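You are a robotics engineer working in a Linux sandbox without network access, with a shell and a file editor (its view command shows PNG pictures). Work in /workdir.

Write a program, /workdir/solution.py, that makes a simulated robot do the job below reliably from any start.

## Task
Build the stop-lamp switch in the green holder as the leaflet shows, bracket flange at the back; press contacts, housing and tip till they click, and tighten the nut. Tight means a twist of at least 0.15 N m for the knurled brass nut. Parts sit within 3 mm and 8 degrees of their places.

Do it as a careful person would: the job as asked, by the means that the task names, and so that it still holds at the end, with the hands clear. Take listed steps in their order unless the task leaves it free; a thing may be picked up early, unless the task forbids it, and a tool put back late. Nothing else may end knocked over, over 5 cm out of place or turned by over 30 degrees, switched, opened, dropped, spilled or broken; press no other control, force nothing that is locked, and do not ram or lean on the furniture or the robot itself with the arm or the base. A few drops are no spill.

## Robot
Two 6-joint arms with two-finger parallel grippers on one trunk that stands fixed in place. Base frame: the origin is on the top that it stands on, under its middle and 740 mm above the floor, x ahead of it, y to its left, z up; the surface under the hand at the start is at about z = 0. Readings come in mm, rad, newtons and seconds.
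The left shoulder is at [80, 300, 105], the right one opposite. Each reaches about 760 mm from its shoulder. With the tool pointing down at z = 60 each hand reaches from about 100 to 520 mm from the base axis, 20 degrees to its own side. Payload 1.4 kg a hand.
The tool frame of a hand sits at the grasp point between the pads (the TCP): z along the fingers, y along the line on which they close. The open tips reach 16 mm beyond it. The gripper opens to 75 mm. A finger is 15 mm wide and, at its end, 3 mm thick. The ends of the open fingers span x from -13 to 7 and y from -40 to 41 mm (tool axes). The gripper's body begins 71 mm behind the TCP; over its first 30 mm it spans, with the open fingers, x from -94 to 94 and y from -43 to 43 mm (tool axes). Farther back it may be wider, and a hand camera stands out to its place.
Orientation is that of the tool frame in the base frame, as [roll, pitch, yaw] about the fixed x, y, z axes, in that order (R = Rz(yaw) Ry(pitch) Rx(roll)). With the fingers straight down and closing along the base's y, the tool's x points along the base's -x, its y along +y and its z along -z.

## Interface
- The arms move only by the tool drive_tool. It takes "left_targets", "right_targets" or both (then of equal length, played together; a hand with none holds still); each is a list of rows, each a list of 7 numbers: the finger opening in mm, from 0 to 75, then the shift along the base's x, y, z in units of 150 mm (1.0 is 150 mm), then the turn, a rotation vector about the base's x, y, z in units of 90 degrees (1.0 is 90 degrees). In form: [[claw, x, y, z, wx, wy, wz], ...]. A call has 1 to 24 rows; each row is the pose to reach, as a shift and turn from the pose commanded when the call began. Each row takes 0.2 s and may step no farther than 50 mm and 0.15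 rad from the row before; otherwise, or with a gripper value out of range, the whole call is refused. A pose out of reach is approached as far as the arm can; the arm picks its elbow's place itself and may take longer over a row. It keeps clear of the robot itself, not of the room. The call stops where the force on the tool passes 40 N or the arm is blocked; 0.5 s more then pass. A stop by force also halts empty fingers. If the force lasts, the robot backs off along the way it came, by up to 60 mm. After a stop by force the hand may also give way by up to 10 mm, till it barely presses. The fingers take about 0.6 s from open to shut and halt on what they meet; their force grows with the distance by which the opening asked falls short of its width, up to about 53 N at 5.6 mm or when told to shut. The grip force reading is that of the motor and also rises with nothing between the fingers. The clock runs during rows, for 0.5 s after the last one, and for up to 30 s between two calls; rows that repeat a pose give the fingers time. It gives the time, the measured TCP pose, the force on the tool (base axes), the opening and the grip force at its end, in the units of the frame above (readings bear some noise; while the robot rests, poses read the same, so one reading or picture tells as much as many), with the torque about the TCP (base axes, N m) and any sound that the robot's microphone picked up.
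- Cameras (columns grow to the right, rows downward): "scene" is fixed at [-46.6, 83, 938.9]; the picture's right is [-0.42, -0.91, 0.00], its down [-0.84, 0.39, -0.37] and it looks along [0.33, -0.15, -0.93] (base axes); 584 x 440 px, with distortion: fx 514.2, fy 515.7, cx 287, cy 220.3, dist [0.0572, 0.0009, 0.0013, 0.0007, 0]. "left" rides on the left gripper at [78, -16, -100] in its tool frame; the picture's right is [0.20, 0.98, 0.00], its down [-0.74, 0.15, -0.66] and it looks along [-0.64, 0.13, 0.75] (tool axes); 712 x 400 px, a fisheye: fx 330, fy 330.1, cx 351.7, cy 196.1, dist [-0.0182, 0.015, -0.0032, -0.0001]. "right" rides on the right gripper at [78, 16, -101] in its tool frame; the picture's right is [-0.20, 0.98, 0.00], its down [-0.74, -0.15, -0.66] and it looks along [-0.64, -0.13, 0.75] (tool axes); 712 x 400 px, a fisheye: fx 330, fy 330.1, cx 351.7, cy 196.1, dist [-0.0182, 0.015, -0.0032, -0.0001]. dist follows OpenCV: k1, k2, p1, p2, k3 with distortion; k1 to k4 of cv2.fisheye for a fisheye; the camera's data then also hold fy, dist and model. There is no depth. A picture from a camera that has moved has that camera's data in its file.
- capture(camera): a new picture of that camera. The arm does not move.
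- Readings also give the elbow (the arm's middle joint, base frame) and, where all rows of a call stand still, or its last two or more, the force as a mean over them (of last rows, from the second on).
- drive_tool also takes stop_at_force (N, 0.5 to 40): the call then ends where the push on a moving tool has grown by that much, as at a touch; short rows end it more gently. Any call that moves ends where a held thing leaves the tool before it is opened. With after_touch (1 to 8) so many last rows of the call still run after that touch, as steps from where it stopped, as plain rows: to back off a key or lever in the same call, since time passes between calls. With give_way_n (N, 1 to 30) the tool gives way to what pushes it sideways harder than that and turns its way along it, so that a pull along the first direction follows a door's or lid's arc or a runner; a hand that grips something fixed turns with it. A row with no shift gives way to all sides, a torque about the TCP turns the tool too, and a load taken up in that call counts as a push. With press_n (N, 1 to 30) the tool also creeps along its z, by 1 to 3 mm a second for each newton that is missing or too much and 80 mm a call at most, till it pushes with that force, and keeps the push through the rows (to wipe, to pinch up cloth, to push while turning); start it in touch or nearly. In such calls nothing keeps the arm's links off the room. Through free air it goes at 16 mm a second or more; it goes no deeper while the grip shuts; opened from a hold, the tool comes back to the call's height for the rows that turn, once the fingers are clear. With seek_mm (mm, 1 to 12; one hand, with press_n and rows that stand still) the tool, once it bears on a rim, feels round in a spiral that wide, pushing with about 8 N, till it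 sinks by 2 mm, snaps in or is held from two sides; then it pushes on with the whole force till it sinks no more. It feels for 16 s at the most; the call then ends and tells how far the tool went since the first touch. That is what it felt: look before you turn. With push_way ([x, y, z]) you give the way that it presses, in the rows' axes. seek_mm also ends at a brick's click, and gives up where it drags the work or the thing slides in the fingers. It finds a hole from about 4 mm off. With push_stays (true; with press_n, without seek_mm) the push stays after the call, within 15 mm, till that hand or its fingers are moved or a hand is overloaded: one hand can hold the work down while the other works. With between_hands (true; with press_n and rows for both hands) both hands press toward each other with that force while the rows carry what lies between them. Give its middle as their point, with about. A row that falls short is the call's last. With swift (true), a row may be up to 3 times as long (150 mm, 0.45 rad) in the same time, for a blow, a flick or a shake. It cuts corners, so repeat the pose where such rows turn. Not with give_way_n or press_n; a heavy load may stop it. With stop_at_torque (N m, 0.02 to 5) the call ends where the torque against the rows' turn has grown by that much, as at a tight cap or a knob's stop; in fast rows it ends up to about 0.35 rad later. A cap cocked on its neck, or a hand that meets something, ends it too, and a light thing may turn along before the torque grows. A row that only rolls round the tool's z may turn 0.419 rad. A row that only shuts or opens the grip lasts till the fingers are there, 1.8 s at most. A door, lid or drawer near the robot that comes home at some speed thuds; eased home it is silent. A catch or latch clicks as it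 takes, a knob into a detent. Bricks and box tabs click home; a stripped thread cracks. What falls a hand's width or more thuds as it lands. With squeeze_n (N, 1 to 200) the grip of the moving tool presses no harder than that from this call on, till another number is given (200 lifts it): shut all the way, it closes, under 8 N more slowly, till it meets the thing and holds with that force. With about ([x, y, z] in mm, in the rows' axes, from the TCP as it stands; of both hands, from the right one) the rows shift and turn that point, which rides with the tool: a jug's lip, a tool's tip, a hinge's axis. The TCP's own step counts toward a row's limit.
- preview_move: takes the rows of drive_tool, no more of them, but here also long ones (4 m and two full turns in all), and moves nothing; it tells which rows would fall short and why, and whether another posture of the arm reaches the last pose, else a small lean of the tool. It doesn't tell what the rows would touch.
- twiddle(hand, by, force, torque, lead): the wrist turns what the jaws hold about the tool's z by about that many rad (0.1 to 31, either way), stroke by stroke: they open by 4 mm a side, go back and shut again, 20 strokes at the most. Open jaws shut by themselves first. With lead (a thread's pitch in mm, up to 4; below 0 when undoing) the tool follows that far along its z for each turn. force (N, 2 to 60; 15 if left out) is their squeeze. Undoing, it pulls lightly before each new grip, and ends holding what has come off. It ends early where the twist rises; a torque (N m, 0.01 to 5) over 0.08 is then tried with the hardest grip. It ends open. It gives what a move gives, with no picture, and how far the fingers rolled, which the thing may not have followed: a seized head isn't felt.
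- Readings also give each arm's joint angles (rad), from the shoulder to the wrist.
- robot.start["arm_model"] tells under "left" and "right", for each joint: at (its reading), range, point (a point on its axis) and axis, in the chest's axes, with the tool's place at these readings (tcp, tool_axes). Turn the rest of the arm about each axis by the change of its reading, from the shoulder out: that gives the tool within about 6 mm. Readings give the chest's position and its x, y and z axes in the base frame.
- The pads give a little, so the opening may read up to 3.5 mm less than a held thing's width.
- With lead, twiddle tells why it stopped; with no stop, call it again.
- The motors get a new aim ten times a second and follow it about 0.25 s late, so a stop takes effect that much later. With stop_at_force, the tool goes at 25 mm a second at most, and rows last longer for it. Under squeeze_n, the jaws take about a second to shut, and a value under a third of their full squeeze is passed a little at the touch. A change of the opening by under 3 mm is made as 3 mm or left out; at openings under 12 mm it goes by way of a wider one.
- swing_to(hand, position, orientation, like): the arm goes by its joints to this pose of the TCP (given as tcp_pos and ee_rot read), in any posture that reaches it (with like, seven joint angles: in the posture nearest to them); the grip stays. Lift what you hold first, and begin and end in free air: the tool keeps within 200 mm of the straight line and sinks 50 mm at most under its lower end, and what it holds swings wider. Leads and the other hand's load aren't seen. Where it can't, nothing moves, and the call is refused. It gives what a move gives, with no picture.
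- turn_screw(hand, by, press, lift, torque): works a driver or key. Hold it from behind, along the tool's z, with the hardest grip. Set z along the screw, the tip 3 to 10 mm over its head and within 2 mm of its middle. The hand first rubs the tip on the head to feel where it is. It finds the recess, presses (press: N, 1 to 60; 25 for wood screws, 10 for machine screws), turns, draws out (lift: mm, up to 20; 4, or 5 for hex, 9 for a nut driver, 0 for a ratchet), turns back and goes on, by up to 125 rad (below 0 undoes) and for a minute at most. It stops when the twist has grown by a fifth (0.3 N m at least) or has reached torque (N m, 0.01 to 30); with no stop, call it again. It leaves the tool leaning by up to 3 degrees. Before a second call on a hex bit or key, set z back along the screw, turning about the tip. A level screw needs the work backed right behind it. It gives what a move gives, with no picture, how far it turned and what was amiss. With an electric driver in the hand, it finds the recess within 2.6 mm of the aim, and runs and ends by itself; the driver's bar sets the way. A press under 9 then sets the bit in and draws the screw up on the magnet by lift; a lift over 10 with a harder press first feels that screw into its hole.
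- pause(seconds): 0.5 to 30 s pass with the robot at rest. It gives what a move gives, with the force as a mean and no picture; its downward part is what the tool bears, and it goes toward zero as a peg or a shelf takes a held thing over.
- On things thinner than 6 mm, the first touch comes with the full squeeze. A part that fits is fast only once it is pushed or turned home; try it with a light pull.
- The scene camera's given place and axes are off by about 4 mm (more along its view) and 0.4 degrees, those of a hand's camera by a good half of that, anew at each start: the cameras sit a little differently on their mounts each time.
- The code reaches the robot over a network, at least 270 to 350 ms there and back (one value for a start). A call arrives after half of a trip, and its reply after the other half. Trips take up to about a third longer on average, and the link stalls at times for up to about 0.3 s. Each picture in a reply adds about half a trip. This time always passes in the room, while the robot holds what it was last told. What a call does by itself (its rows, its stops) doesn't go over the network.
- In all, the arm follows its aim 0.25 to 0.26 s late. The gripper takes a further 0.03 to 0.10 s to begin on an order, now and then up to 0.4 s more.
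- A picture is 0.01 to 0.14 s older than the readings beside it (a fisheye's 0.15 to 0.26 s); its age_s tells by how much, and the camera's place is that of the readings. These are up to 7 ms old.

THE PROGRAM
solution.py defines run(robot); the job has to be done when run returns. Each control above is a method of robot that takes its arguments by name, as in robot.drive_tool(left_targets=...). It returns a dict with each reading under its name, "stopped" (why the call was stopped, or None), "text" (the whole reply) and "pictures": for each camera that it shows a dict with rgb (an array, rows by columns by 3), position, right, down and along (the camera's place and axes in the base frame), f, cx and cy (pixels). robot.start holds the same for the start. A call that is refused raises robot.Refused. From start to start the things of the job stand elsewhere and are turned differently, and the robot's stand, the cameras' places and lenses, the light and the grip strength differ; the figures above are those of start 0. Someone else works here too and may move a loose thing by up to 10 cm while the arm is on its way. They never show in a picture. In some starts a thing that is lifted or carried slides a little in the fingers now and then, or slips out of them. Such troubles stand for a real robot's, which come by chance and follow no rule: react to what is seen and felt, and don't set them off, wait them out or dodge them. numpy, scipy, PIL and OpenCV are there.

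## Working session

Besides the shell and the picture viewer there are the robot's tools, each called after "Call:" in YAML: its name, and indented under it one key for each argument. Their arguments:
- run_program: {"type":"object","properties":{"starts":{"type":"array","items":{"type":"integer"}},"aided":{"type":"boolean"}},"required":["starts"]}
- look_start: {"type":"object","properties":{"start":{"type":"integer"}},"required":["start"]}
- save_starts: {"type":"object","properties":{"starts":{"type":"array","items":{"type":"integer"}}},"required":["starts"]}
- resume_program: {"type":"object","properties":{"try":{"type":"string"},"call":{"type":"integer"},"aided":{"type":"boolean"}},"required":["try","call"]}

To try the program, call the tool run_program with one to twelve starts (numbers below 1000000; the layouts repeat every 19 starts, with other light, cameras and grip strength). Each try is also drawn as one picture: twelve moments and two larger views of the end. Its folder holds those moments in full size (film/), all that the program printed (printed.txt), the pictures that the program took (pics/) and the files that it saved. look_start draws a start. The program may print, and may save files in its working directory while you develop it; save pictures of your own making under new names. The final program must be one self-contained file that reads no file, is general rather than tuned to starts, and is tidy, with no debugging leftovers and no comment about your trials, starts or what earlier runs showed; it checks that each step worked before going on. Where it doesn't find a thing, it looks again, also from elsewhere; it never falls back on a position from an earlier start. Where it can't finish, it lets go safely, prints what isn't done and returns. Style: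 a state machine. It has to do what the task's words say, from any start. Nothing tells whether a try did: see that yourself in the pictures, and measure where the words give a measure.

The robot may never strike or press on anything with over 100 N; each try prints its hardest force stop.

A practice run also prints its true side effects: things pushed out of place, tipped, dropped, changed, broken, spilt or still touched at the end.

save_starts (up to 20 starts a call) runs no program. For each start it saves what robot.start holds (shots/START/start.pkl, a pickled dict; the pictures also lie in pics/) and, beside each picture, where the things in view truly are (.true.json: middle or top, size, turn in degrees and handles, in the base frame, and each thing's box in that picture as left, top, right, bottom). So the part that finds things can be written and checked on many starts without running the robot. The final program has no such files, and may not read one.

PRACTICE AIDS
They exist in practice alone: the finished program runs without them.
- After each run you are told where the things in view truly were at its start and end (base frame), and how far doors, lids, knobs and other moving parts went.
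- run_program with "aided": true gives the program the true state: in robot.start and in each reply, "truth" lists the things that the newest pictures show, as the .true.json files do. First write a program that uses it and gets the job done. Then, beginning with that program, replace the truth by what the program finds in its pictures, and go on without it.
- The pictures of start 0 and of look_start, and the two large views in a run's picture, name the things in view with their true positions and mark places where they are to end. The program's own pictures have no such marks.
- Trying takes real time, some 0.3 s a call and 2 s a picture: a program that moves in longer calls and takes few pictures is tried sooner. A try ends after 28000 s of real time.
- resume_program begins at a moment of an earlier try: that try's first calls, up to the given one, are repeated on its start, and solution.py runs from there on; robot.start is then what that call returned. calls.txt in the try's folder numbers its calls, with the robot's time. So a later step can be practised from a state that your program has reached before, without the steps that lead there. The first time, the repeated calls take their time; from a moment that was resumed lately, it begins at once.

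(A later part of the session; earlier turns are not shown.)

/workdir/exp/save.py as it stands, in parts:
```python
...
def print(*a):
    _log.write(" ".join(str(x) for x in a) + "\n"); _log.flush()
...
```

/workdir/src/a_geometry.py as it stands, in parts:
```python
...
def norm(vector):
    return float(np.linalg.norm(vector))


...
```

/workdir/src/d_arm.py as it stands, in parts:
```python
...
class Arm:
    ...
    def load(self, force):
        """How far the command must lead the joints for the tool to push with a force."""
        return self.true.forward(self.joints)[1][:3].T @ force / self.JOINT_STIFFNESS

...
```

Call:
run_program:
  starts: [137,119,120,121,122,123,124,125,126,127,131,134]

```text
start 137: the program ran to its end; ended at 1773 s after 1066 calls; force stops 0; side effects: none; picture: runs/046_start137/film.png
truly, at the start (base frame, mm): white terminal base middle [259.0, -76.0, 14.0], turned -100.0 degrees; steel spring middle [449.0, 103.0, 7.0], turned -69.0 degrees; yellow slider middle [339.0, 132.0, 8.0], turned -16.0 degrees; black plunger middle [318.0, -292.0, 20.0], turned -94.0 degrees; pedal bracket middle [157.0, -112.0, 2.0], turned -68.0 degrees; steel washer middle [263.0, -247.0, 18.0], turned -90.0 degrees; blue switch housing middle [274.0, -378.0, 26.0], turned -118.0 degrees; knurled brass nut middle [350.0, -153.0, 5.0], turned -120.0 degrees; red rubber tip middle [375.0, 8.0, 6.0], turned -87.0 degrees; fifth switch plunger middle [405.0, 286.0, 31.0], slid to 0.0 (shut 0.0, open 8.0); white door switch middle [402.0, 287.0, 8.0], turned -20.0 degrees; sixth switch plunger middle [406.0, 225.0, 31.0], slid to 0.0 (shut 0.0, open 8.0); third switch plunger middle [325.0, 286.0, 31.0], slid to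 0.0 (shut 0.0, open 8.0); white door switch middle [402.0, 224.0, 8.0], turned 7.0 degrees; white door switch middle [322.0, 287.0, 8.0], turned -20.0 degrees; fourth switch plunger middle [326.0, 224.0, 31.0], slid to 0.0 (shut 0.0, open 8.0)
truly, at the end (base frame, mm): white terminal base middle [318.0, -80.0, 25.0], turned -90.0 degrees; black plunger middle [319.0, -80.0, 69.0], turned -180.0 degrees; pedal bracket middle [321.0, -80.0, 51.0], turned -93.0 degrees; steel washer middle [319.0, -80.0, 63.0], turned -41.0 degrees; blue switch housing middle [318.0, -80.0, 51.0], turned -90.0 degrees; knurled brass nut middle [318.0, -80.0, 69.0], turned 176.0 degrees; red rubber tip middle [319.0, -80.0, 88.0], turned -165.0 degrees; first switch plunger middle [246.0, 289.0, 31.0], slid to 0.0 (shut 0.0, open 8.0); white door switch middle [242.0, 289.0, 8.0], turned 13.0 degrees; third switch plunger middle [325.0, 286.0, 31.0], slid to 0.0 (shut 0.0, open 8.0); white door switch middle [322.0, 287.0, 8.0], turned -20.0 degrees; second switch plunger middle [246.0, 224.0, 31.0], slid to 0.0 (shut 0.0, open 8.0); white door switch middle [242.0, 224.0, 8.0], turned 1.0 degrees; fourth switch plunger middle [326.0, 224.0, 31.0], slid to 0.0 (shut 0.0, open 8.0); white door switch middle [322.0, 224.0, 8.0], turned -4.0 degrees; fifth switch plunger middle [405.0, 286.0, 31.0], slid to 0.0 (shut 0.0, open 8.0)
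truly, parts that move: fifth switch plunger slides from 0 (shut) to 8 (open) mm: 0 at the start, 0 to 0 on the way, 0 at the end; sixth switch plunger slides from 0 (shut) to 8 (open) mm: 0 at the start, 0 to 0 on the way, 0 at the end; third switch plunger slides from 0 (shut) to 8 (open) mm: 0 at the start, 0 to 0 on the way, 0 at the end; fourth switch plunger slides from 0 (shut) to 8 (open) mm: 0 at the start, 0 to 0 on the way, 0 at the end; first switch plunger slides from 0 (shut) to 8 (open) mm: 0 at the start, 0 to 0 on the way, 0 at the end; second switch plunger slides from 0 (shut) to 8 (open) mm: 0 at the start, 0 to 0 on the way, 0 at the end
slider: stopped in row 5 (right hand): the held thing left the tool; the commanded pose is now the measured one
nut: tightened with 0.28 N m
The switch is built.

start 119: the program ran to its end; ended at 1368 s after 756 calls; force stops 0; side effects: none; picture: runs/046_start119/film.png
truly, at the start (base frame, mm): white terminal base middle [337.0, -140.0, 14.0], turned 148.0 degrees; steel spring middle [325.0, 17.0, 7.0], turned -159.0 degrees; yellow slider middle [308.0, -311.0, 8.0], turned 25.0 degrees; black plunger middle [331.0, -229.0, 20.0], turned -83.0 degrees; pedal bracket middle [240.0, -131.0, 2.0], turned -159.0 degrees; steel washer middle [261.0, -213.0, 6.0], turned -82.0 degrees; brass contact middle [263.0, 97.0, 20.0], turned -90.0 degrees; blue switch housing middle [192.0, 2.0, 26.0], turned 12.0 degrees; knurled brass nut middle [378.0, -209.0, 5.0], turned -85.0 degrees; red rubber tip middle [385.0, -381.0, 6.0], turned -154.0 degrees; fifth switch plunger middle [405.0, 286.0, 31.0], slid to 0.0 (shut 0.0, open 8.0); white door switch middle [402.0, 287.0, 8.0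], turned -20.0 degrees; sixth switch plunger middle [406.0, 225.0, 31.0], slid to 0.0 (shut 0.0, open 8.0); third switch plunger middle [325.0, 286.0, 31.0], slid to 0.0 (shut 0.0, open 8.0); white door switch middle [402.0, 224.0, 8.0], turned 7.0 degrees; white door switch middle [322.0, 287.0, 8.0], turned -20.0 degrees
truly, at the end (base frame, mm): white terminal base middle [318.0, -80.0, 25.0], turned 89.0 degrees; black plunger middle [318.0, -80.0, 69.0], turned 166.0 degrees; pedal bracket middle [320.0, -80.0, 51.0], turned -95.0 degrees; steel washer middle [318.0, -80.0, 63.0], turned -70.0 degrees; blue switch housing middle [318.0, -80.0, 51.0], turned 89.0 degrees; knurled brass nut middle [318.0, -80.0, 69.0], turned 113.0 degrees; red rubber tip middle [318.0, -80.0, 88.0], turned 115.0 degrees; first switch plunger middle [246.0, 289.0, 31.0], slid to 0.0 (shut 0.0, open 8.0); white door switch middle [242.0, 289.0, 8.0], turned 13.0 degrees; third switch plunger middle [325.0, 286.0, 31.0], slid to 0.0 (shut 0.0, open 8.0); white door switch middle [322.0, 287.0, 8.0], turned -20.0 degrees; second switch plunger middle [246.0, 224.0, 31.0], slid to 0.0 (shut 0.0, open 8.0); white door switch middle [242.0, 224.0, 8.0], turned 1.0 degrees; fourth switch plunger middle [326.0, 224.0, 31.0], slid to 0.0 (shut 0.0, open 8.0); white door switch middle [322.0, 224.0, 8.0], turned -4.0 degrees; fifth switch plunger middle [405.0, 286.0, 31.0], slid to 0.0 (shut 0.0, open 8.0)
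truly, parts that move: fifth switch plunger slides from 0 (shut) to 8 (open) mm: 0 at the start, 0 to 0 on the way, 0 at the end; sixth switch plunger slides from 0 (shut) to 8 (open) mm: 0 at the start, 0 to 0 on the way, 0 at the end; third switch plunger slides from 0 (shut) to 8 (open) mm: 0 at the start, 0 to 0 on the way, 0 at the end; first switch plunger slides from 0 (shut) to 8 (open) mm: 0 at the start, 0 to 0 on the way, 0 at the end; second switch plunger slides from 0 (shut) to 8 (open) mm: 0 at the start, 0 to 0 on the way, 0 at the end; fourth switch plunger slides from 0 (shut) to 8 (open) mm: 0 at the start, 0 to 0 on the way, 0 at the end
nut: tightened with 0.26 N m
The switch is built.

start 120: the program ran to its end; ended at 1470 s after 832 calls; force stops 0; side effects: none; picture: runs/046_start120/film.png
truly, at the start (base frame, mm): white terminal base middle [345.0, 119.0, 14.0], turned -23.0 degrees; steel spring middle [279.0, 172.0, 7.0], turned 12.0 degrees; yellow slider middle [76.0, 24.0, 8.0], turned -22.0 degrees; black plunger middle [173.0, -118.0, 20.0], turned -170.0 degrees; pedal bracket middle [96.0, -122.0, 2.0], turned 20.0 degrees; steel washer middle [213.0, -247.0, 18.0], turned -90.0 degrees; blue switch housing middle [323.0, -260.0, 26.0], turned 56.0 degrees; knurled brass nut middle [278.0, -139.0, 5.0], turned -159.0 degrees; red rubber tip middle [267.0, -296.0, 6.0], turned 91.0 degrees; fifth switch plunger middle [355.0, 286.0, 31.0], slid to 0.0 (shut 0.0, open 8.0); white door switch middle [352.0, 287.0, 8.0], turned -20.0 degrees; sixth switch plunger middle [356.0, 225.0, 31.0], slid to 0.0 (shut 0.0, open 8.0); white door switch middle [352.0, 224.0, 8.0], turned 7.0 degrees; leaflet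 middle [513.0, -189.0, 133.0], turned -94.0 degrees; third switch plunger middle [275.0, 286.0, 31.0], slid to 0.0 (shut 0.0, open 8.0); white door switch middle [272.0, 287.0, 8.0], turned -20.0 degrees
truly, at the end (base frame, mm): white terminal base middle [268.0, -80.0, 25.0], turned -92.0 degrees; black plunger middle [268.0, -80.0, 69.0], turned 103.0 degrees; pedal bracket middle [270.0, -80.0, 51.0], turned -94.0 degrees; steel washer middle [268.0, -80.0, 63.0], turned -103.0 degrees; blue switch housing middle [268.0, -80.0, 51.0], turned 88.0 degrees; knurled brass nut middle [268.0, -80.0, 69.0], turned -173.0 degrees; red rubber tip middle [268.0, -80.0, 88.0], turned 31.0 degrees; third switch plunger middle [275.0, 286.0, 31.0], slid to 0.0 (shut 0.0, open 8.0); first switch plunger middle [196.0, 289.0, 31.0], slid to 0.0 (shut 0.0, open 8.0); white door switch middle [272.0, 287.0, 8.0], turned -20.0 degrees; white door switch middle [192.0, 289.0, 8.0], turned 13.0 degrees; fifth switch plunger middle [355.0, 286.0, 31.0], slid to 0.0 (shut 0.0, open 8.0); white door switch middle [352.0, 287.0, 8.0], turned -20.0 degrees; fourth switch plunger middle [276.0, 224.0, 31.0], slid to 0.0 (shut 0.0, open 8.0); second switch plunger middle [196.0, 224.0, 31.0], slid to 0.0 (shut 0.0, open 8.0); white door switch middle [272.0, 224.0, 8.0], turned -4.0 degrees
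truly, parts that move: fifth switch plunger slides from 0 (shut) to 8 (open) mm: 0 at the start, 0 to 0 on the way, 0 at the end; sixth switch plunger slides from 0 (shut) to 8 (open) mm: 0 at the start, 0 to 0 on the way, 0 at the end; third switch plunger slides from 0 (shut) to 8 (open) mm: 0 at the start, 0 to 0 on the way, 0 at the end; first switch plunger slides from 0 (shut) to 8 (open) mm: 0 at the start, 0 to 0 on the way, 0 at the end; fourth switch plunger slides from 0 (shut) to 8 (open) mm: 0 at the start, 0 to 0 on the way, 0 at the end; second switch plunger slides from 0 (shut) to 8 (open) mm: 0 at the start, 0 to 0 on the way, 0 at the end
nut: tightened with 0.22 N m
The switch is built.

start 121: the program ran to its end; ended at 1343 s after 789 calls; force stops 0; side effects: none; picture: runs/046_start121/film.png
truly, at the start (base frame, mm): white terminal base middle [137.0, 34.0, 14.0], turned 5.0 degrees; steel spring middle [370.0, -63.0, 7.0], turned -131.0 degrees; yellow slider middle [363.0, 79.0, 8.0], turned 59.0 degrees; black plunger middle [247.0, 180.0, 20.0], turned -62.0 degrees; pedal bracket middle [165.0, -180.0, 2.0], turned 136.0 degrees; steel washer middle [264.0, -210.0, 6.0], turned -87.0 degrees; blue switch housing middle [246.0, -88.0, 26.0], turned 48.0 degrees; knurled brass nut middle [332.0, -282.0, 5.0], turned -93.0 degrees; red rubber tip middle [340.0, 12.0, 6.0], turned 91.0 degrees; fifth switch plunger middle [405.0, 286.0, 31.0], slid to 0.0 (shut 0.0, open 8.0); white door switch middle [402.0, 287.0, 8.0], turned -20.0 degrees; sixth switch plunger middle [406.0, 225.0, 31.0], slid to 0.0 (shut 0.0, open 8.0); third switch plunger middle [325.0, 286.0, 31.0], slid to 0.0 (shut 0.0, open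 8.0); white door switch middle [402.0, 224.0, 8.0], turned 7.0 degrees; white door switch middle [322.0, 287.0, 8.0], turned -20.0 degrees; fourth switch plunger middle [326.0, 224.0, 31.0], slid to 0.0 (shut 0.0, open 8.0)
truly, at the end (base frame, mm): white terminal base middle [318.0, -80.0, 25.0], turned -89.0 degrees; black plunger middle [318.0, -79.0, 69.0], turned -107.0 degrees; pedal bracket middle [320.0, -80.0, 51.0], turned -94.0 degrees; steel washer middle [318.0, -79.0, 63.0], turned -62.0 degrees; blue switch housing middle [318.0, -80.0, 51.0], turned -89.0 degrees; knurled brass nut middle [318.0, -80.0, 69.0], turned -125.0 degrees; red rubber tip middle [318.0, -79.0, 88.0], turned 17.0 degrees; first switch plunger middle [246.0, 289.0, 31.0], slid to 0.0 (shut 0.0, open 8.0); white door switch middle [242.0, 289.0, 8.0], turned 13.0 degrees; third switch plunger middle [325.0, 286.0, 31.0], slid to 0.0 (shut 0.0, open 8.0); white door switch middle [322.0, 287.0, 8.0], turned -20.0 degrees; second switch plunger middle [246.0, 224.0, 31.0], slid to 0.0 (shut 0.0, open 8.0); white door switch middle [242.0, 224.0, 8.0], turned 1.0 degrees; fourth switch plunger middle [326.0, 224.0, 31.0], slid to 0.0 (shut 0.0, open 8.0); white door switch middle [322.0, 224.0, 8.0], turned -4.0 degrees; white door switch middle [402.0, 287.0, 8.0], turned -20.0 degrees
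truly, parts that move: fifth switch plunger slides from 0 (shut) to 8 (open) mm: 0 at the start, 0 to 0 on the way, 0 at the end; sixth switch plunger slides from 0 (shut) to 8 (open) mm: 0 at the start, 0 to 0 on the way, 0 at the end; third switch plunger slides from 0 (shut) to 8 (open) mm: 0 at the start, 0 to 0 on the way, 0 at the end; fourth switch plunger slides from 0 (shut) to 8 (open) mm: 0 at the start, 0 to 0 on the way, 0 at the end; first switch plunger slides from 0 (shut) to 8 (open) mm: 0 at the start, 0 to 0 on the way, 0 at the end; second switch plunger slides from 0 (shut) to 8 (open) mm: 0 at the start, 0 to 0 on the way, 0 at the end
nut: tightened with 0.22 N m
The switch is built.

start 122: the program ran to its end; ended at 1453 s after 835 calls; force stops 0; side effects: none; picture: runs/046_start122/film.png
truly, at the start (base frame, mm): white terminal base middle [381.0, -145.0, 14.0], turned 73.0 degrees; steel spring middle [161.0, 40.0, 7.0], turned 28.0 degrees; yellow slider middle [238.0, -59.0, 8.0], turned 90.0 degrees; black plunger middle [277.0, -165.0, 25.0], turned 65.0 degrees; pedal bracket middle [128.0, -170.0, 2.0], turned -97.0 degrees; steel washer middle [263.0, -246.0, 18.0], turned -91.0 degrees; brass contact middle [263.0, 97.0, 20.0], turned -90.0 degrees; blue switch housing middle [313.0, -315.0, 26.0], turned 113.0 degrees; knurled brass nut middle [164.0, -72.0, 5.0], turned -149.0 degrees; red rubber tip middle [330.0, -257.0, 6.0], turned 143.0 degrees; fifth switch plunger middle [405.0, 286.0, 31.0], slid to 0.0 (shut 0.0, open 8.0); white door switch middle [402.0, 287.0, 8.0], turned -20.0 degrees; sixth switch plunger middle [406.0, 225.0, 31.0], slid to 0.0 (shut 0.0, open 8.0); third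 switch plunger middle [325.0, 286.0, 31.0], slid to 0.0 (shut 0.0, open 8.0); white door switch middle [402.0, 224.0, 8.0], turned 7.0 degrees; white door switch middle [322.0, 287.0, 8.0], turned -20.0 degrees
truly, at the end (base frame, mm): white terminal base middle [318.0, -80.0, 25.0], turned 89.0 degrees; black plunger middle [318.0, -80.0, 69.0], turned -76.0 degrees; pedal bracket middle [319.0, -80.0, 51.0], turned -94.0 degrees; steel washer middle [318.0, -80.0, 63.0], turned -106.0 degrees; blue switch housing middle [318.0, -80.0, 51.0], turned -91.0 degrees; knurled brass nut middle [318.0, -80.0, 69.0], turned 14.0 degrees; red rubber tip middle [318.0, -80.0, 88.0], turned 97.0 degrees; first switch plunger middle [246.0, 289.0, 31.0], slid to 0.0 (shut 0.0, open 8.0); white door switch middle [242.0, 289.0, 8.0], turned 13.0 degrees; third switch plunger middle [325.0, 286.0, 31.0], slid to 0.0 (shut 0.0, open 8.0); white door switch middle [322.0, 287.0, 8.0], turned -20.0 degrees; second switch plunger middle [246.0, 224.0, 31.0], slid to 0.0 (shut 0.0, open 8.0); white door switch middle [242.0, 224.0, 8.0], turned 1.0 degrees; fourth switch plunger middle [326.0, 224.0, 31.0], slid to 0.0 (shut 0.0, open 8.0); white door switch middle [322.0, 224.0, 8.0], turned -4.0 degrees; fifth switch plunger middle [405.0, 286.0, 31.0], slid to 0.0 (shut 0.0, open 8.0)
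truly, parts that move: fifth switch plunger slides from 0 (shut) to 8 (open) mm: 0 at the start, 0 to 0 on the way, 0 at the end; sixth switch plunger slides from 0 (shut) to 8 (open) mm: 0 at the start, 0 to 0 on the way, 0 at the end; third switch plunger slides from 0 (shut) to 8 (open) mm: 0 at the start, 0 to 0 on the way, 0 at the end; first switch plunger slides from 0 (shut) to 8 (open) mm: 0 at the start, 0 to 0 on the way, 0 at the end; second switch plunger slides from 0 (shut) to 8 (open) mm: 0 at the start, 0 to 0 on the way, 0 at the end; fourth switch plunger slides from 0 (shut) to 8 (open) mm: 0 at the start, 0 to 0 on the way, 0 at the end
bracket: stopped in row 10 (right hand): the held thing left the tool; the commanded pose is now the measured one
bracket: stopped in row 6 (right hand): the held thing left the tool; the commanded pose is now the measured one
bracket: it has left the fingers
nut: tightened with 0.24 N m
The switch is built.

start 123: the program ran to its end; ended at 1504 s after 857 calls; force stops 0; side effects: none; picture: runs/046_start123/film.png
truly, at the start (base frame, mm): white terminal base middle [243.0, 171.0, 14.0], turned 35.0 degrees; steel spring middle [325.0, 124.0, 7.0], turned 8.0 degrees; yellow slider middle [177.0, 44.0, 8.0], turned -138.0 degrees; black plunger middle [331.0, -12.0, 20.0], turned -156.0 degrees; pedal bracket middle [285.0, -192.0, 17.0], turned -47.0 degrees; steel washer middle [263.0, -247.0, 18.0], turned -90.0 degrees; brass contact middle [263.0, 97.0, 20.0], turned -90.0 degrees; blue switch housing middle [159.0, -251.0, 26.0], turned -142.0 degrees; knurled brass nut middle [416.0, -218.0, 5.0], turned 135.0 degrees; red rubber tip middle [346.0, 70.0, 6.0], turned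 -24.0 degrees; fifth switch plunger middle [405.0, 286.0, 31.0], slid to 0.0 (shut 0.0, open 8.0); white door switch middle [402.0, 287.0, 8.0], turned -20.0 degrees; sixth switch plunger middle [406.0, 225.0, 31.0], slid to 0.0 (shut 0.0, open 8.0); third switch plunger middle [325.0, 286.0, 31.0], slid to 0.0 (shut 0.0, open 8.0); white door switch middle [402.0, 224.0, 8.0], turned 7.0 degrees; white door switch middle [322.0, 287.0, 8.0], turned -20.0 degrees
truly, at the end (base frame, mm): white terminal base middle [318.0, -80.0, 25.0], turned 90.0 degrees; black plunger middle [319.0, -80.0, 69.0], turned 70.0 degrees; pedal bracket middle [320.0, -80.0, 51.0], turned -93.0 degrees; steel washer middle [319.0, -80.0, 63.0], turned 143.0 degrees; blue switch housing middle [318.0, -80.0, 51.0], turned 90.0 degrees; knurled brass nut middle [318.0, -80.0, 69.0], turned 106.0 degrees; red rubber tip middle [318.0, -80.0, 88.0], turned 97.0 degrees; first switch plunger middle [246.0, 289.0, 31.0], slid to 0.0 (shut 0.0, open 8.0); white door switch middle [242.0, 289.0, 8.0], turned 13.0 degrees; third switch plunger middle [325.0, 286.0, 31.0], slid to 0.0 (shut 0.0, open 8.0); white door switch middle [322.0, 287.0, 8.0], turned -20.0 degrees; second switch plunger middle [246.0, 224.0, 31.0], slid to 0.0 (shut 0.0, open 8.0); white door switch middle [242.0, 224.0, 8.0], turned 1.0 degrees; fourth switch plunger middle [326.0, 224.0, 31.0], slid to 0.0 (shut 0.0, open 8.0); fifth switch plunger middle [405.0, 286.0, 31.0], slid to 0.0 (shut 0.0, open 8.0); white door switch middle [322.0, 224.0, 8.0], turned -4.0 degrees
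truly, parts that move: fifth switch plunger slides from 0 (shut) to 8 (open) mm: 0 at the start, 0 to 0 on the way, 0 at the end; sixth switch plunger slides from 0 (shut) to 8 (open) mm: 0 at the start, 0 to 0 on the way, 0 at the end; third switch plunger slides from 0 (shut) to 8 (open) mm: 0 at the start, 0 to 0 on the way, 0 at the end; first switch plunger slides from 0 (shut) to 8 (open) mm: 0 at the start, 0 to 0 on the way, 0 at the end; second switch plunger slides from 0 (shut) to 8 (open) mm: 0 at the start, 0 to 0 on the way, 0 at the end; fourth switch plunger slides from 0 (shut) to 8 (open) mm: 0 at the start, 0 to 0 on the way, 0 at the end
nut: tightened with 0.22 N m
The switch is built.

start 124: the program ran to its end; ended at 1395 s after 789 calls; force stops 0; side effects: none; picture: runs/046_start124/film.png
truly, at the start (base frame, mm): white terminal base middle [137.0, -133.0, 14.0], turned -171.0 degrees; yellow slider middle [149.0, 71.0, 8.0], turned 91.0 degrees; black plunger middle [405.0, -180.0, 20.0], turned -51.0 degrees; pedal bracket middle [319.0, -175.0, 2.0], turned -159.0 degrees; steel washer middle [263.0, -247.0, 18.0], turned -90.0 degrees; blue switch housing middle [170.0, -219.0, 26.0], turned 40.0 degrees; knurled brass nut middle [228.0, -126.0, 5.0], turned 160.0 degrees; red rubber tip middle [334.0, -249.0, 6.0], turned -4.0 degrees; fifth switch plunger middle [405.0, 286.0, 31.0], slid to 0.0 (shut 0.0, open 8.0); white door switch middle [402.0, 287.0, 8.0], turned -20.0 degrees; sixth switch plunger middle [406.0, 225.0, 31.0], slid to 0.0 (shut 0.0, open 8.0); third switch plunger middle [325.0, 286.0, 31.0], slid to 0.0 (shut 0.0, open 8.0); white door switch middle [402.0, 224.0, 8.0],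 turned 7.0 degrees; white door switch middle [322.0, 287.0, 8.0], turned -20.0 degrees; fourth switch plunger middle [326.0, 224.0, 31.0], slid to 0.0 (shut 0.0, open 8.0); white door switch middle [322.0, 224.0, 8.0], turned -4.0 degrees
truly, at the end (base frame, mm): white terminal base middle [318.0, -80.0, 25.0], turned 90.0 degrees; black plunger middle [318.0, -80.0, 69.0], turned -137.0 degrees; pedal bracket middle [319.0, -80.0, 51.0], turned -91.0 degrees; steel washer middle [318.0, -80.0, 63.0], turned -106.0 degrees; blue switch housing middle [318.0, -80.0, 51.0], turned 90.0 degrees; knurled brass nut middle [318.0, -80.0, 69.0], turned -70.0 degrees; red rubber tip middle [318.0, -80.0, 88.0], turned -45.0 degrees; white door switch middle [242.0, 289.0, 8.0], turned 13.0 degrees; white door switch middle [322.0, 287.0, 8.0], turned -20.0 degrees; white door switch middle [242.0, 224.0, 8.0], turned 1.0 degrees; white door switch middle [322.0, 224.0, 8.0], turned -4.0 degrees; white door switch middle [402.0, 287.0, 8.0], turned -20.0 degrees; white door switch middle [402.0, 224.0, 8.0], turned 7.0 degrees; leaflet middle [557.0, 430.0, 133.0], turned -90.0 degrees; leaflet middle [568.0, -77.0, 133.0], turned -82.0 degrees
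truly, parts that move: fifth switch plunger slides from 0 (shut) to 8 (open) mm: 0 at the start, 0 to 0 on the way, 0 at the end; sixth switch plunger slides from 0 (shut) to 8 (open) mm: 0 at the start, 0 to 0 on the way, 0 at the end; third switch plunger slides from 0 (shut) to 8 (open) mm: 0 at the start, 0 to 0 on the way, 0 at the end; fourth switch plunger slides from 0 (shut) to 8 (open) mm: 0 at the start, 0 to 0 on the way, 0 at the end; first switch plunger slides from 0 (shut) to 8 (open) mm: 0 at the start, 0 to 0 on the way, 0 at the end; second switch plunger slides from 0 (shut) to 8 (open) mm: 0 at the start, 0 to 0 on the way, 0 at the end
nut: it isn't where it was
nut: tightened with 0.23 N m
The switch is built.

start 125: the program ran to its end; ended at 1414 s after 804 calls; force stops 0; side effects: none; picture: runs/046_start125/film.png
truly, at the start (base frame, mm): white terminal base middle [179.0, -35.0, 14.0], turned -57.0 degrees; steel spring middle [414.0, -33.0, 7.0], turned -129.0 degrees; yellow slider middle [177.0, 38.0, 8.0], turned 74.0 degrees; black plunger middle [376.0, 64.0, 20.0], turned -97.0 degrees; pedal bracket middle [118.0, -135.0, 2.0], turned -79.0 degrees; steel washer middle [263.0, -247.0, 18.0], turned -90.0 degrees; brass contact middle [263.0, 97.0, 20.0], turned -90.0 degrees; blue switch housing middle [346.0, -16.0, 26.0], turned 93.0 degrees; knurled brass nut middle [407.0, -72.0, 5.0], turned 40.0 degrees; red rubber tip middle [354.0, -215.0, 6.0], turned 30.0 degrees; fifth switch plunger middle [405.0, 286.0, 31.0], slid to 0.0 (shut 0.0, open 8.0); white door switch middle [402.0, 287.0, 8.0], turned -20.0 degrees; sixth switch plunger middle [406.0, 225.0, 31.0], slid to 0.0 (shut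 0.0, open 8.0); third switch plunger middle [325.0, 286.0, 31.0], slid to 0.0 (shut 0.0, open 8.0); white door switch middle [402.0, 224.0, 8.0], turned 7.0 degrees; white door switch middle [322.0, 287.0, 8.0], turned -20.0 degrees
truly, at the end (base frame, mm): white terminal base middle [318.0, -80.0, 25.0], turned -90.0 degrees; black plunger middle [318.0, -80.0, 69.0], turned 16.0 degrees; pedal bracket middle [319.0, -80.0, 51.0], turned -93.0 degrees; steel washer middle [318.0, -80.0, 63.0], turned -102.0 degrees; blue switch housing middle [318.0, -80.0, 51.0], turned 90.0 degrees; knurled brass nut middle [318.0, -80.0, 69.0], turned -134.0 degrees; red rubber tip middle [318.0, -80.0, 88.0], turned -61.0 degrees; first switch plunger middle [246.0, 289.0, 31.0], slid to 0.0 (shut 0.0, open 8.0); white door switch middle [242.0, 289.0, 8.0], turned 13.0 degrees; white door switch middle [322.0, 287.0, 8.0], turned -20.0 degrees; second switch plunger middle [246.0, 224.0, 31.0], slid to 0.0 (shut 0.0, open 8.0); white door switch middle [242.0, 224.0, 8.0], turned 1.0 degrees; fourth switch plunger middle [326.0, 224.0, 31.0], slid to 0.0 (shut 0.0, open 8.0); white door switch middle [322.0, 224.0, 8.0], turned -4.0 degrees; white door switch middle [402.0, 287.0, 8.0], turned -20.0 degrees; sixth switch plunger middle [406.0, 225.0, 31.0], slid to 0.0 (shut 0.0, open 8.0)
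truly, parts that move: fifth switch plunger slides from 0 (shut) to 8 (open) mm: 0 at the start, 0 to 0 on the way, 0 at the end; sixth switch plunger slides from 0 (shut) to 8 (open) mm: 0 at the start, 0 to 0 on the way, 0 at the end; third switch plunger slides from 0 (shut) to 8 (open) mm: 0 at the start, 0 to 0 on the way, 0 at the end; first switch plunger slides from 0 (shut) to 8 (open) mm: 0 at the start, 0 to 0 on the way, 0 at the end; second switch plunger slides from 0 (shut) to 8 (open) mm: 0 at the start, 0 to 0 on the way, 0 at the end; fourth switch plunger slides from 0 (shut) to 8 (open) mm: 0 at the start, 0 to 0 on the way, 0 at the end
nut: tightened with 0.21 N m
The switch is built.

start 126: the program ran to its end; ended at 1343 s after 774 calls; force stops 0; side effects: none; picture: runs/046_start126/film.png
truly, at the start (base frame, mm): white terminal base middle [412.0, -338.0, 14.0], turned -111.0 degrees; steel spring middle [354.0, -29.0, 7.0], turned 130.0 degrees; yellow slider middle [321.0, -331.0, 8.0], turned 30.0 degrees; black plunger middle [231.0, 70.0, 20.0], turned 156.0 degrees; pedal bracket middle [187.0, -355.0, 2.0], turned 166.0 degrees; steel washer middle [266.0, -323.0, 6.0], turned -100.0 degrees; blue switch housing middle [200.0, -88.0, 26.0], turned 157.0 degrees; knurled brass nut middle [368.0, -225.0, 5.0], turned 160.0 degrees; red rubber tip middle [324.0, -67.0, 6.0], turned -127.0 degrees; fifth switch plunger middle [405.0, 186.0, 31.0], slid to 0.0 (shut 0.0, open 8.0); white door switch middle [402.0, 187.0, 8.0], turned -20.0 degrees; leaflet middle [557.0, 330.0, 133.0], turned -90.0 degrees; third switch plunger middle [325.0, 186.0, 31.0], slid to 0.0 (shut 0.0, open 8.0); white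 door switch middle [322.0, 187.0, 8.0], turned -20.0 degrees; leaflet middle [560.0, -181.0, 133.0], turned -94.0 degrees; sixth switch plunger middle [406.0, 125.0, 31.0], slid to 0.0 (shut 0.0, open 8.0)
truly, at the end (base frame, mm): white terminal base middle [318.0, -180.0, 25.0], turned -91.0 degrees; black plunger middle [318.0, -180.0, 69.0], turned 73.0 degrees; pedal bracket middle [320.0, -180.0, 51.0], turned -95.0 degrees; steel washer middle [318.0, -180.0, 63.0], turned -118.0 degrees; blue switch housing middle [318.0, -180.0, 51.0], turned -91.0 degrees; knurled brass nut middle [318.0, -180.0, 69.0], turned 102.0 degrees; red rubber tip middle [318.0, -180.0, 88.0], turned 159.0 degrees; first switch plunger middle [246.0, 189.0, 31.0], slid to 0.0 (shut 0.0, open 8.0); white door switch middle [242.0, 189.0, 8.0], turned 13.0 degrees; third switch plunger middle [325.0, 186.0, 31.0], slid to 0.0 (shut 0.0, open 8.0); white door switch middle [322.0, 187.0, 8.0], turned -20.0 degrees; fifth switch plunger middle [405.0, 186.0, 31.0], slid to 0.0 (shut 0.0, open 8.0); second switch plunger middle [246.0, 124.0, 31.0], slid to 0.0 (shut 0.0, open 8.0); white door switch middle [402.0, 187.0, 8.0], turned -20.0 degrees; white door switch middle [242.0, 124.0, 8.0], turned 1.0 degrees; fourth switch plunger middle [326.0, 124.0, 31.0], slid to 0.0 (shut 0.0, open 8.0)
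truly, parts that move: fifth switch plunger slides from 0 (shut) to 8 (open) mm: 0 at the start, 0 to 0 on the way, 0 at the end; third switch plunger slides from 0 (shut) to 8 (open) mm: 0 at the start, 0 to 0 on the way, 0 at the end; sixth switch plunger slides from 0 (shut) to 8 (open) mm: 0 at the start, 0 to 0 on the way, 0 at the end; first switch plunger slides from 0 (shut) to 8 (open) mm: 0 at the start, 0 to 0 on the way, 0 at the end; second switch plunger slides from 0 (shut) to 8 (open) mm: 0 at the start, 0 to 0 on the way, 0 at the end; fourth switch plunger slides from 0 (shut) to 8 (open) mm: 0 at the start, 0 to 0 on the way, 0 at the end
nut: tightened with 0.20 N m
The switch is built.

start 127: the program ran to its end; ended at 1552 s after 855 calls; force stops 0; side effects: none; picture: runs/046_start127/film.png
truly, at the start (base frame, mm): white terminal base middle [370.0, 87.0, 14.0], turned 98.0 degrees; steel spring middle [192.0, -129.0, 7.0], turned -74.0 degrees; yellow slider middle [289.0, 144.0, 8.0], turned -20.0 degrees; black plunger middle [300.0, -49.0, 28.0], turned -161.0 degrees; pedal bracket middle [276.0, -321.0, 2.0], turned -143.0 degrees; steel washer middle [266.0, -222.0, 6.0], turned -97.0 degrees; blue switch housing middle [243.0, -92.0, 26.0], turned 59.0 degrees; knurled brass nut middle [155.0, -100.0, 5.0], turned -92.0 degrees; red rubber tip middle [194.0, 48.0, 6.0], turned -149.0 degrees; fifth switch plunger middle [405.0, 286.0, 31.0], slid to 0.0 (shut 0.0, open 8.0); white door switch middle [402.0, 287.0, 8.0], turned -20.0 degrees; sixth switch plunger middle [406.0, 225.0, 31.0], slid to 0.0 (shut 0.0, open 8.0); third switch plunger middle [325.0, 286.0, 31.0], slid to 0.0 (shut 0.0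, open 8.0); white door switch middle [402.0, 224.0, 8.0], turned 7.0 degrees; white door switch middle [322.0, 287.0, 8.0], turned -20.0 degrees; fourth switch plunger middle [326.0, 224.0, 31.0], slid to 0.0 (shut 0.0, open 8.0)
truly, at the end (base frame, mm): white terminal base middle [318.0, -80.0, 25.0], turned 90.0 degrees; black plunger middle [317.0, -79.0, 69.0], turned -173.0 degrees; pedal bracket middle [320.0, -80.0, 51.0], turned -95.0 degrees; steel washer middle [318.0, -80.0, 63.0], turned 76.0 degrees; blue switch housing middle [318.0, -80.0, 51.0], turned -91.0 degrees; knurled brass nut middle [318.0, -80.0, 69.0], turned 58.0 degrees; red rubber tip middle [318.0, -79.0, 88.0], turned 16.0 degrees; first switch plunger middle [246.0, 289.0, 31.0], slid to 0.0 (shut 0.0, open 8.0); white door switch middle [242.0, 289.0, 8.0], turned 13.0 degrees; third switch plunger middle [325.0, 286.0, 31.0], slid to 0.0 (shut 0.0, open 8.0); white door switch middle [322.0, 287.0, 8.0], turned -20.0 degrees; second switch plunger middle [246.0, 224.0, 31.0], slid to 0.0 (shut 0.0, open 8.0); white door switch middle [242.0, 224.0, 8.0], turned 1.0 degrees; fourth switch plunger middle [326.0, 224.0, 31.0], slid to 0.0 (shut 0.0, open 8.0); white door switch middle [322.0, 224.0, 8.0], turned -4.0 degrees; fifth switch plunger middle [405.0, 286.0, 31.0], slid to 0.0 (shut 0.0, open 8.0)
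truly, parts that move: fifth switch plunger slides from 0 (shut) to 8 (open) mm: 0 at the start, 0 to 0 on the way, 0 at the end; sixth switch plunger slides from 0 (shut) to 8 (open) mm: 0 at the start, 0 to 0 on the way, 0 at the end; third switch plunger slides from 0 (shut) to 8 (open) mm: 0 at the start, 0 to 0 on the way, 0 at the end; fourth switch plunger slides from 0 (shut) to 8 (open) mm: 0 at the start, 0 to 0 on the way, 0 at the end; first switch plunger slides from 0 (shut) to 8 (open) mm: 0 at the start, 0 to 0 on the way, 0 at the end; second switch plunger slides from 0 (shut) to 8 (open) mm: 0 at the start, 0 to 0 on the way, 0 at the end
base: it isn't where it was
nut: tightened with 0.22 N m
The switch is built.

start 131: the program ran to its end; ended at 1432 s after 843 calls; force stops 0; side effects: none; picture: runs/046_start131/film.png
truly, at the start (base frame, mm): white terminal base middle [74.0, 91.0, 14.0], turned -136.0 degrees; yellow slider middle [325.0, 88.0, 8.0], turned 29.0 degrees; pedal bracket middle [103.0, -116.0, 2.0], turned -126.0 degrees; steel washer middle [210.0, -213.0, 6.0], turned -81.0 degrees; blue switch housing middle [302.0, -8.0, 26.0], turned -17.0 degrees; knurled brass nut middle [252.0, -348.0, 5.0], turned 17.0 degrees; red rubber tip middle [316.0, -138.0, 6.0], turned 86.0 degrees; fifth switch plunger middle [355.0, 286.0, 31.0], slid to 0.0 (shut 0.0, open 8.0); white door switch middle [352.0, 287.0, 8.0], turned -20.0 degrees; sixth switch plunger middle [356.0, 225.0, 31.0], slid to 0.0 (shut 0.0, open 8.0); white door switch middle [352.0, 224.0, 8.0], turned 7.0 degrees; third switch plunger middle [275.0, 286.0, 31.0], slid to 0.0 (shut 0.0, open 8.0); white door switch middle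 [272.0, 287.0, 8.0], turned -20.0 degrees; leaflet middle [507.0, 430.0, 133.0], turned -90.0 degrees; fourth switch plunger middle [276.0, 224.0, 31.0], slid to 0.0 (shut 0.0, open 8.0); white door switch middle [272.0, 224.0, 8.0], turned -4.0 degrees
truly, at the end (base frame, mm): white terminal base middle [268.0, -80.0, 25.0], turned 90.0 degrees; black plunger middle [268.0, -80.0, 69.0], turned 171.0 degrees; pedal bracket middle [270.0, -80.0, 51.0], turned -94.0 degrees; steel washer middle [268.0, -80.0, 63.0], turned -111.0 degrees; blue switch housing middle [268.0, -80.0, 51.0], turned 90.0 degrees; knurled brass nut middle [268.0, -80.0, 69.0], turned -56.0 degrees; red rubber tip middle [268.0, -81.0, 88.0], turned -36.0 degrees; third switch plunger middle [275.0, 286.0, 31.0], slid to 0.0 (shut 0.0, open 8.0); white door switch middle [272.0, 287.0, 8.0], turned -20.0 degrees; white door switch middle [192.0, 289.0, 8.0], turned 13.0 degrees; fifth switch plunger middle [355.0, 286.0, 31.0], slid to 0.0 (shut 0.0, open 8.0); white door switch middle [352.0, 287.0, 8.0], turned -20.0 degrees; fourth switch plunger middle [276.0, 224.0, 31.0], slid to 0.0 (shut 0.0, open 8.0); white door switch middle [272.0, 224.0, 8.0], turned -4.0 degrees; white door switch middle [192.0, 224.0, 8.0], turned 1.0 degrees; sixth switch plunger middle [356.0, 225.0, 31.0], slid to 0.0 (shut 0.0, open 8.0)
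truly, parts that move: fifth switch plunger slides from 0 (shut) to 8 (open) mm: 0 at the start, 0 to 0 on the way, 0 at the end; sixth switch plunger slides from 0 (shut) to 8 (open) mm: 0 at the start, 0 to 0 on the way, 0 at the end; third switch plunger slides from 0 (shut) to 8 (open) mm: 0 at the start, 0 to 0 on the way, 0 at the end; fourth switch plunger slides from 0 (shut) to 8 (open) mm: 0 at the start, 0 to 0 on the way, 0 at the end; first switch plunger slides from 0 (shut) to 8 (open) mm: 0 at the start, 0 to 0 on the way, 0 at the end; second switch plunger slides from 0 (shut) to 8 (open) mm: 0 at the start, 0 to 0 on the way, 0 at the end
nut: tightened with 0.22 N m
The switch is built.

start 134: the program ran to its end; ended at 1453 s after 859 calls; force stops 0; side effects: none; picture: runs/046_start134/film.png
truly, at the start (base frame, mm): white terminal base middle [363.0, -43.0, 14.0], turned 69.0 degrees; steel spring middle [358.0, 44.0, 7.0], turned 178.0 degrees; yellow slider middle [410.0, 160.0, 8.0], turned -40.0 degrees; black plunger middle [309.0, -36.0, 28.0], turned -43.0 degrees; pedal bracket middle [106.0, -115.0, 2.0], turned 40.0 degrees; steel washer middle [270.0, -228.0, 6.0], turned -99.0 degrees; brass contact middle [263.0, 97.0, 20.0], turned -90.0 degrees; brass contact middle [263.0, 59.0, 20.0], turned -90.0 degrees; blue switch housing middle [247.0, -88.0, 26.0], turned -145.0 degrees; knurled brass nut middle [326.0, -176.0, 5.0], turned 153.0 degrees; red rubber tip middle [317.0, -325.0, 6.0], turned 109.0 degrees; fifth switch plunger middle [405.0, 286.0, 31.0], slid to 0.0 (shut 0.0, open 8.0); white door switch middle [402.0, 287.0, 8.0], turned -20.0 degrees; sixth switch plunger middle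 [406.0, 225.0, 31.0], slid to 0.0 (shut 0.0, open 8.0); third switch plunger middle [325.0, 286.0, 31.0], slid to 0.0 (shut 0.0, open 8.0); white door switch middle [402.0, 224.0, 8.0], turned 7.0 degrees
truly, at the end (base frame, mm): white terminal base middle [318.0, -80.0, 25.0], turned 90.0 degrees; black plunger middle [318.0, -80.0, 69.0], turned -171.0 degrees; pedal bracket middle [319.0, -80.0, 51.0], turned -95.0 degrees; steel washer middle [318.0, -80.0, 63.0], turned 77.0 degrees; blue switch housing middle [318.0, -80.0, 51.0], turned -90.0 degrees; knurled brass nut middle [318.0, -80.0, 69.0], turned 19.0 degrees; red rubber tip middle [318.0, -80.0, 88.0], turned -29.0 degrees; fourth switch plunger middle [326.0, 224.0, 31.0], slid to 0.0 (shut 0.0, open 8.0); white door switch middle [322.0, 224.0, 8.0], turned -4.0 degrees; sixth switch plunger middle [406.0, 225.0, 31.0], slid to 0.0 (shut 0.0, open 8.0); white door switch middle [402.0, 224.0, 8.0], turned 7.0 degrees; leaflet middle [557.0, 430.0, 133.0], turned -90.0 degrees; leaflet middle [566.0, -91.0, 133.0], turned -102.0 degrees
truly, parts that move: fifth switch plunger slides from 0 (shut) to 8 (open) mm: 0 at the start, 0 to 0 on the way, 0 at the end; sixth switch plunger slides from 0 (shut) to 8 (open) mm: 0 at the start, 0 to 0 on the way, 0 at the end; third switch plunger slides from 0 (shut) to 8 (open) mm: 0 at the start, 0 to 0 on the way, 0 at the end; first switch plunger slides from 0 (shut) to 8 (open) mm: 0 at the start, 0 to 0 on the way, 0 at the end; second switch plunger slides from 0 (shut) to 8 (open) mm: 0 at the start, 0 to 0 on the way, 0 at the end; fourth switch plunger slides from 0 (shut) to 8 (open) mm: 0 at the start, 0 to 0 on the way, 0 at the end
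nut: tightened with 0.22 N m
The switch is built.
```

```bash
cd /workdir && head -c 900 runs/046_start137/calls.txt; echo; grep -c . runs/046_start137/calls.txt; grep -i -m5 "snap\|heard\|click" runs/046_start137/calls.txt | cut -c1-300; ls runs/046_start137/pics | head -8; ls runs/046_start137/pics | wc -l; cat runs/046_start137/pics/$(ls runs/046_start137/pics | grep json | sed -n 50p) | head -c 900
```

```text
1 2.4 s drive_tool
2 2.7 s capture
3 6.3 s drive_tool
4 6.7 s capture
5 8.6 s capture
6 13.9 s drive_tool
7 14.2 s capture
8 17.5 s drive_tool
9 17.8 s capture
10 20.9 s drive_tool
11 21.2 s capture
12 24.9 s drive_tool
13 25.2 s capture
14 28.9 s drive_tool
15 29.2 s capture
16 32.0 s drive_tool
17 32.4 s capture
18 36.3 s drive_tool
19 36.7 s capture
20 39.7 s drive_tool
21 40.0 s capture
22 43.8 s drive_tool
23 44.1 s capture
24 47.9 s drive_tool
25 48.2 s capture
26 50.8 s drive_tool
27 51.1 s capture
28 53.6 s drive_tool
29 53.9 s capture
30 56.4 s drive_tool
31 56.7 s capture
32 60.5 s drive_tool
33 60.8 s capture
34 66.1 s drive_tool
35 68.9 s drive_tool
36 69.2 s capture
37 72.2 s drive_tool
38 72.5 s capture
39 75.3 s drive_tool
40 75.7 s capture
41 79.4 s drive_tool
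42 79.7 s capture
43 83.1 s drive_tool
44 83.4 s capture
45 86.1 s drive_tool
46 86.5 s capture
47 90.1 s drive_t
1066
000_left.json
000_left.png
000_right.json
000_right.png
000_scene.json
000_scene.png
002_right.json
002_right.png
402
{"position": [299.6, -10.6, 241.7], "right": [0.9913, 0.0523, 0.1206], "down": [-0.0231, -0.834, 0.5514], "along": [0.1294, -0.5494, -0.8255], "f": 330.0, "cx": 351.7, "cy": 196.1, "fy": 330.1, "dist": [-0.0182, 0.015, -0.0032, -0.0001], "model": "fisheye", "age_s": 0.227}
```

```bash
cd /workdir && cat > inner.py <<'EOF'
import sys, glob, json, cv2, numpy as np, re
def crops(run):
    n = int(run.split("start")[1]) % 19
    H = np.array([268 if n in (6, 17) else 318, -180 if n == 12 else -80, 42.0])
    out = []
    for f in sorted(glob.glob(run + "/pics/*_left.json"), key=lambda f: int(re.findall(r"(\d+)_left", f)[0])):
        c = json.load(open(f)); d = H - c["position"]
        v = np.array([d @ c["right"], d @ c["down"], d @ c["along"]])
        th = np.arctan2(np.hypot(*v[:2]), v[2])
        if np.linalg.norm(d) > 215 or th > 0.7 or c["along"][2] < -0.9: continue
        u = np.array([c["cx"], c["cy"]]) + c["f"] * th * v[:2] / np.hypot(*v[:2])
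        im = cv2.imread(f[:-4] + "png"); k = int(re.findall(r"(\d+)_left", f)[0])
        cr = cv2.getRectSubPix(im, (150, 150), tuple(map(float, u)))
        hsv = cv2.cvtColor(cr, cv2.COLOR_BGR2HSV)
        m = ((hsv[..., 0] > 18) & (hsv[..., 0] < 34) & (hsv[..., 1] > 170) & (hsv[..., 2] > 110)).astype(np.uint8)
        m = cv2.morphologyEx(m, cv2.MORPH_OPEN, np.ones((4, 4)))
        out.append((k, int(m.sum() * (np.linalg.norm(d) / 150) ** 2), im, u + (np.argwhere(m).mean(0)[::-1] - 75 if m.any() else 0), np.linalg.norm(d), c))
    return out
if __name__ == "__main__":
    for run in sys.argv[1:]:
        print(run, " ".join("%d:%d" % o[:2] for o in crops(run)))
EOF
python3 inner.py runs/046_start137 runs/046_start119 runs/045_start112
```

```text
runs/046_start137 14:0 16:0 19:0 21:0 24:0 26:0 158:0 162:0 171:0 195:0 392:702 396:746 409:730 427:796 431:769 447:593 574:0 578:0 590:0 606:0
runs/046_start119 11:0 14:0 16:0 19:0 21:0 24:0 26:0 466:0 471:0 481:0 498:0 529:0 533:0 544:0 552:0 570:0 588:0 593:0 604:0 619:0 809:0
runs/045_start112 11:0 14:0 16:0 19:0 21:0 24:0 26:0 599:0 604:0 616:0 634:0 663:0 666:0 670:0 684:0 701:0 718:0 722:0 735:0 748:0
```

```bash
cd /workdir && python3 - <<'EOF'
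import glob, json, re, numpy as np
run="runs/046_start119"; H=np.array([318,-80,42.])
s=[]
for f in sorted(glob.glob(run + "/pics/*_left.json"), key=lambda f: int(re.findall(r"(\d+)_left", f)[0])):
    c = json.load(open(f)); d = H - c["position"]
    v = np.array([d @ c["right"], d @ c["down"], d @ c["along"]])
    s.append("%s:%d/%.1f/%.1f" % (re.findall(r"(\d+)_left", f)[0], np.linalg.norm(d), np.arctan2(np.hypot(*v[:2]), v[2]), c["along"][2]))
print(" ".join(s)); print(len(glob.glob(run+"/pics/*.png")))
EOF
```

```text
000:401/1.4/-0.8 005:466/1.4/-0.8 009:227/0.2/-0.7 011:200/0.4/-0.7 014:189/0.2/-0.7 016:176/0.4/-0.6 019:201/0.3/-0.8 021:207/0.1/-0.8 024:182/0.5/-0.6 026:197/0.2/-0.4 029:296/0.9/-0.7 031:284/0.3/-0.7 034:227/0.6/-0.7 036:309/0.9/-0.7 039:364/0.6/-0.7 041:405/0.7/-0.7 103:228/0.4/-0.1 107:228/0.4/-0.1 127:228/0.4/-0.1 150:223/0.7/-0.6 155:223/0.7/-0.6 179:223/0.7/-0.6 205:235/0.7/-0.6 209:235/0.7/-0.6 231:235/0.7/-0.6 251:234/0.7/-0.6 255:234/0.7/-0.6 267:234/0.7/-0.6 286:259/0.6/-0.1 291:259/0.6/-0.1 304:259/0.6/-0.1 321:217/0.4/-0.3 325:217/0.4/-0.3 340:217/0.4/-0.3 361:270/0.6/-0.7 365:270/0.6/-0.7 387:269/0.6/-0.7 405:269/0.6/-0.7 424:269/0.6/-0.7 466:205/0.4/-0.4 471:205/0.4/-0.4 481:205/0.4/-0.4 498:205/0.4/-0.4 529:205/0.4/-0.4 533:205/0.4/-0.4 544:205/0.4/-0.4 552:205/0.4/-0.4 570:205/0.4/-0.4 588:205/0.4/-0.4 593:205/0.4/-0.4 604:205/0.4/-0.4 619:205/0.4/-0.4 789:215/0.5/-0.5 793:215/0.5/-0.5 809:214/0.5/-0.5
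180
```

```bash
cd /workdir && sed -i 's/np.linalg.norm(d) > 215 or th > 0.7/np.linalg.norm(d) > 320 or th > 0.9/' inner.py && cat > inner_sheet.py <<'EOF'
from inner import *
tiles = []
for run in sorted(glob.glob(sys.argv[1])):
    cs = [o for o in crops(run) if o[0] > 90]
    ys = [i for i, o in enumerate(cs) if o[1] > 150]
    if not ys: print(run, "no yellow"); continue
    runs_, cur = [], [ys[0]]
    for i in ys[1:]:
        if i - cur[-1] <= 1: cur.append(i)
        else: runs_.append(cur); cur = [i]
    best = max(runs_ + [cur], key=len)
    i = best[-1]
    while i > best[0] and np.allclose(cs[i][5]["position"], cs[best[-1]][5]["position"], atol=3): i -= 1
    col = []
    for o in (cs[i], cs[best[-1]]):
        half = int(42 * 330 / o[4])
        t = cv2.resize(cv2.getRectSubPix(o[2], (2 * half, 2 * half), tuple(map(float, o[3]))), (230, 230), interpolation=cv2.INTER_CUBIC)
        cv2.putText(t, "%s #%d" % (run.split("start")[1], o[0]), (3, 14), 0, 0.5, (0, 0, 255), 2); col.append(t)
    tiles.append(np.vstack(col))
while len(tiles) % 6: tiles.append(np.zeros_like(tiles[0]))
cv2.imwrite(sys.argv[2], np.vstack([np.hstack(tiles[i:i + 6]) for i in range(0, len(tiles), 6)]))
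EOF
python3 inner_sheet.py 'runs/046_*' v/a.png; python3 inner_sheet.py 'runs/045_*' v/b.png
```

```text
(no output)
```

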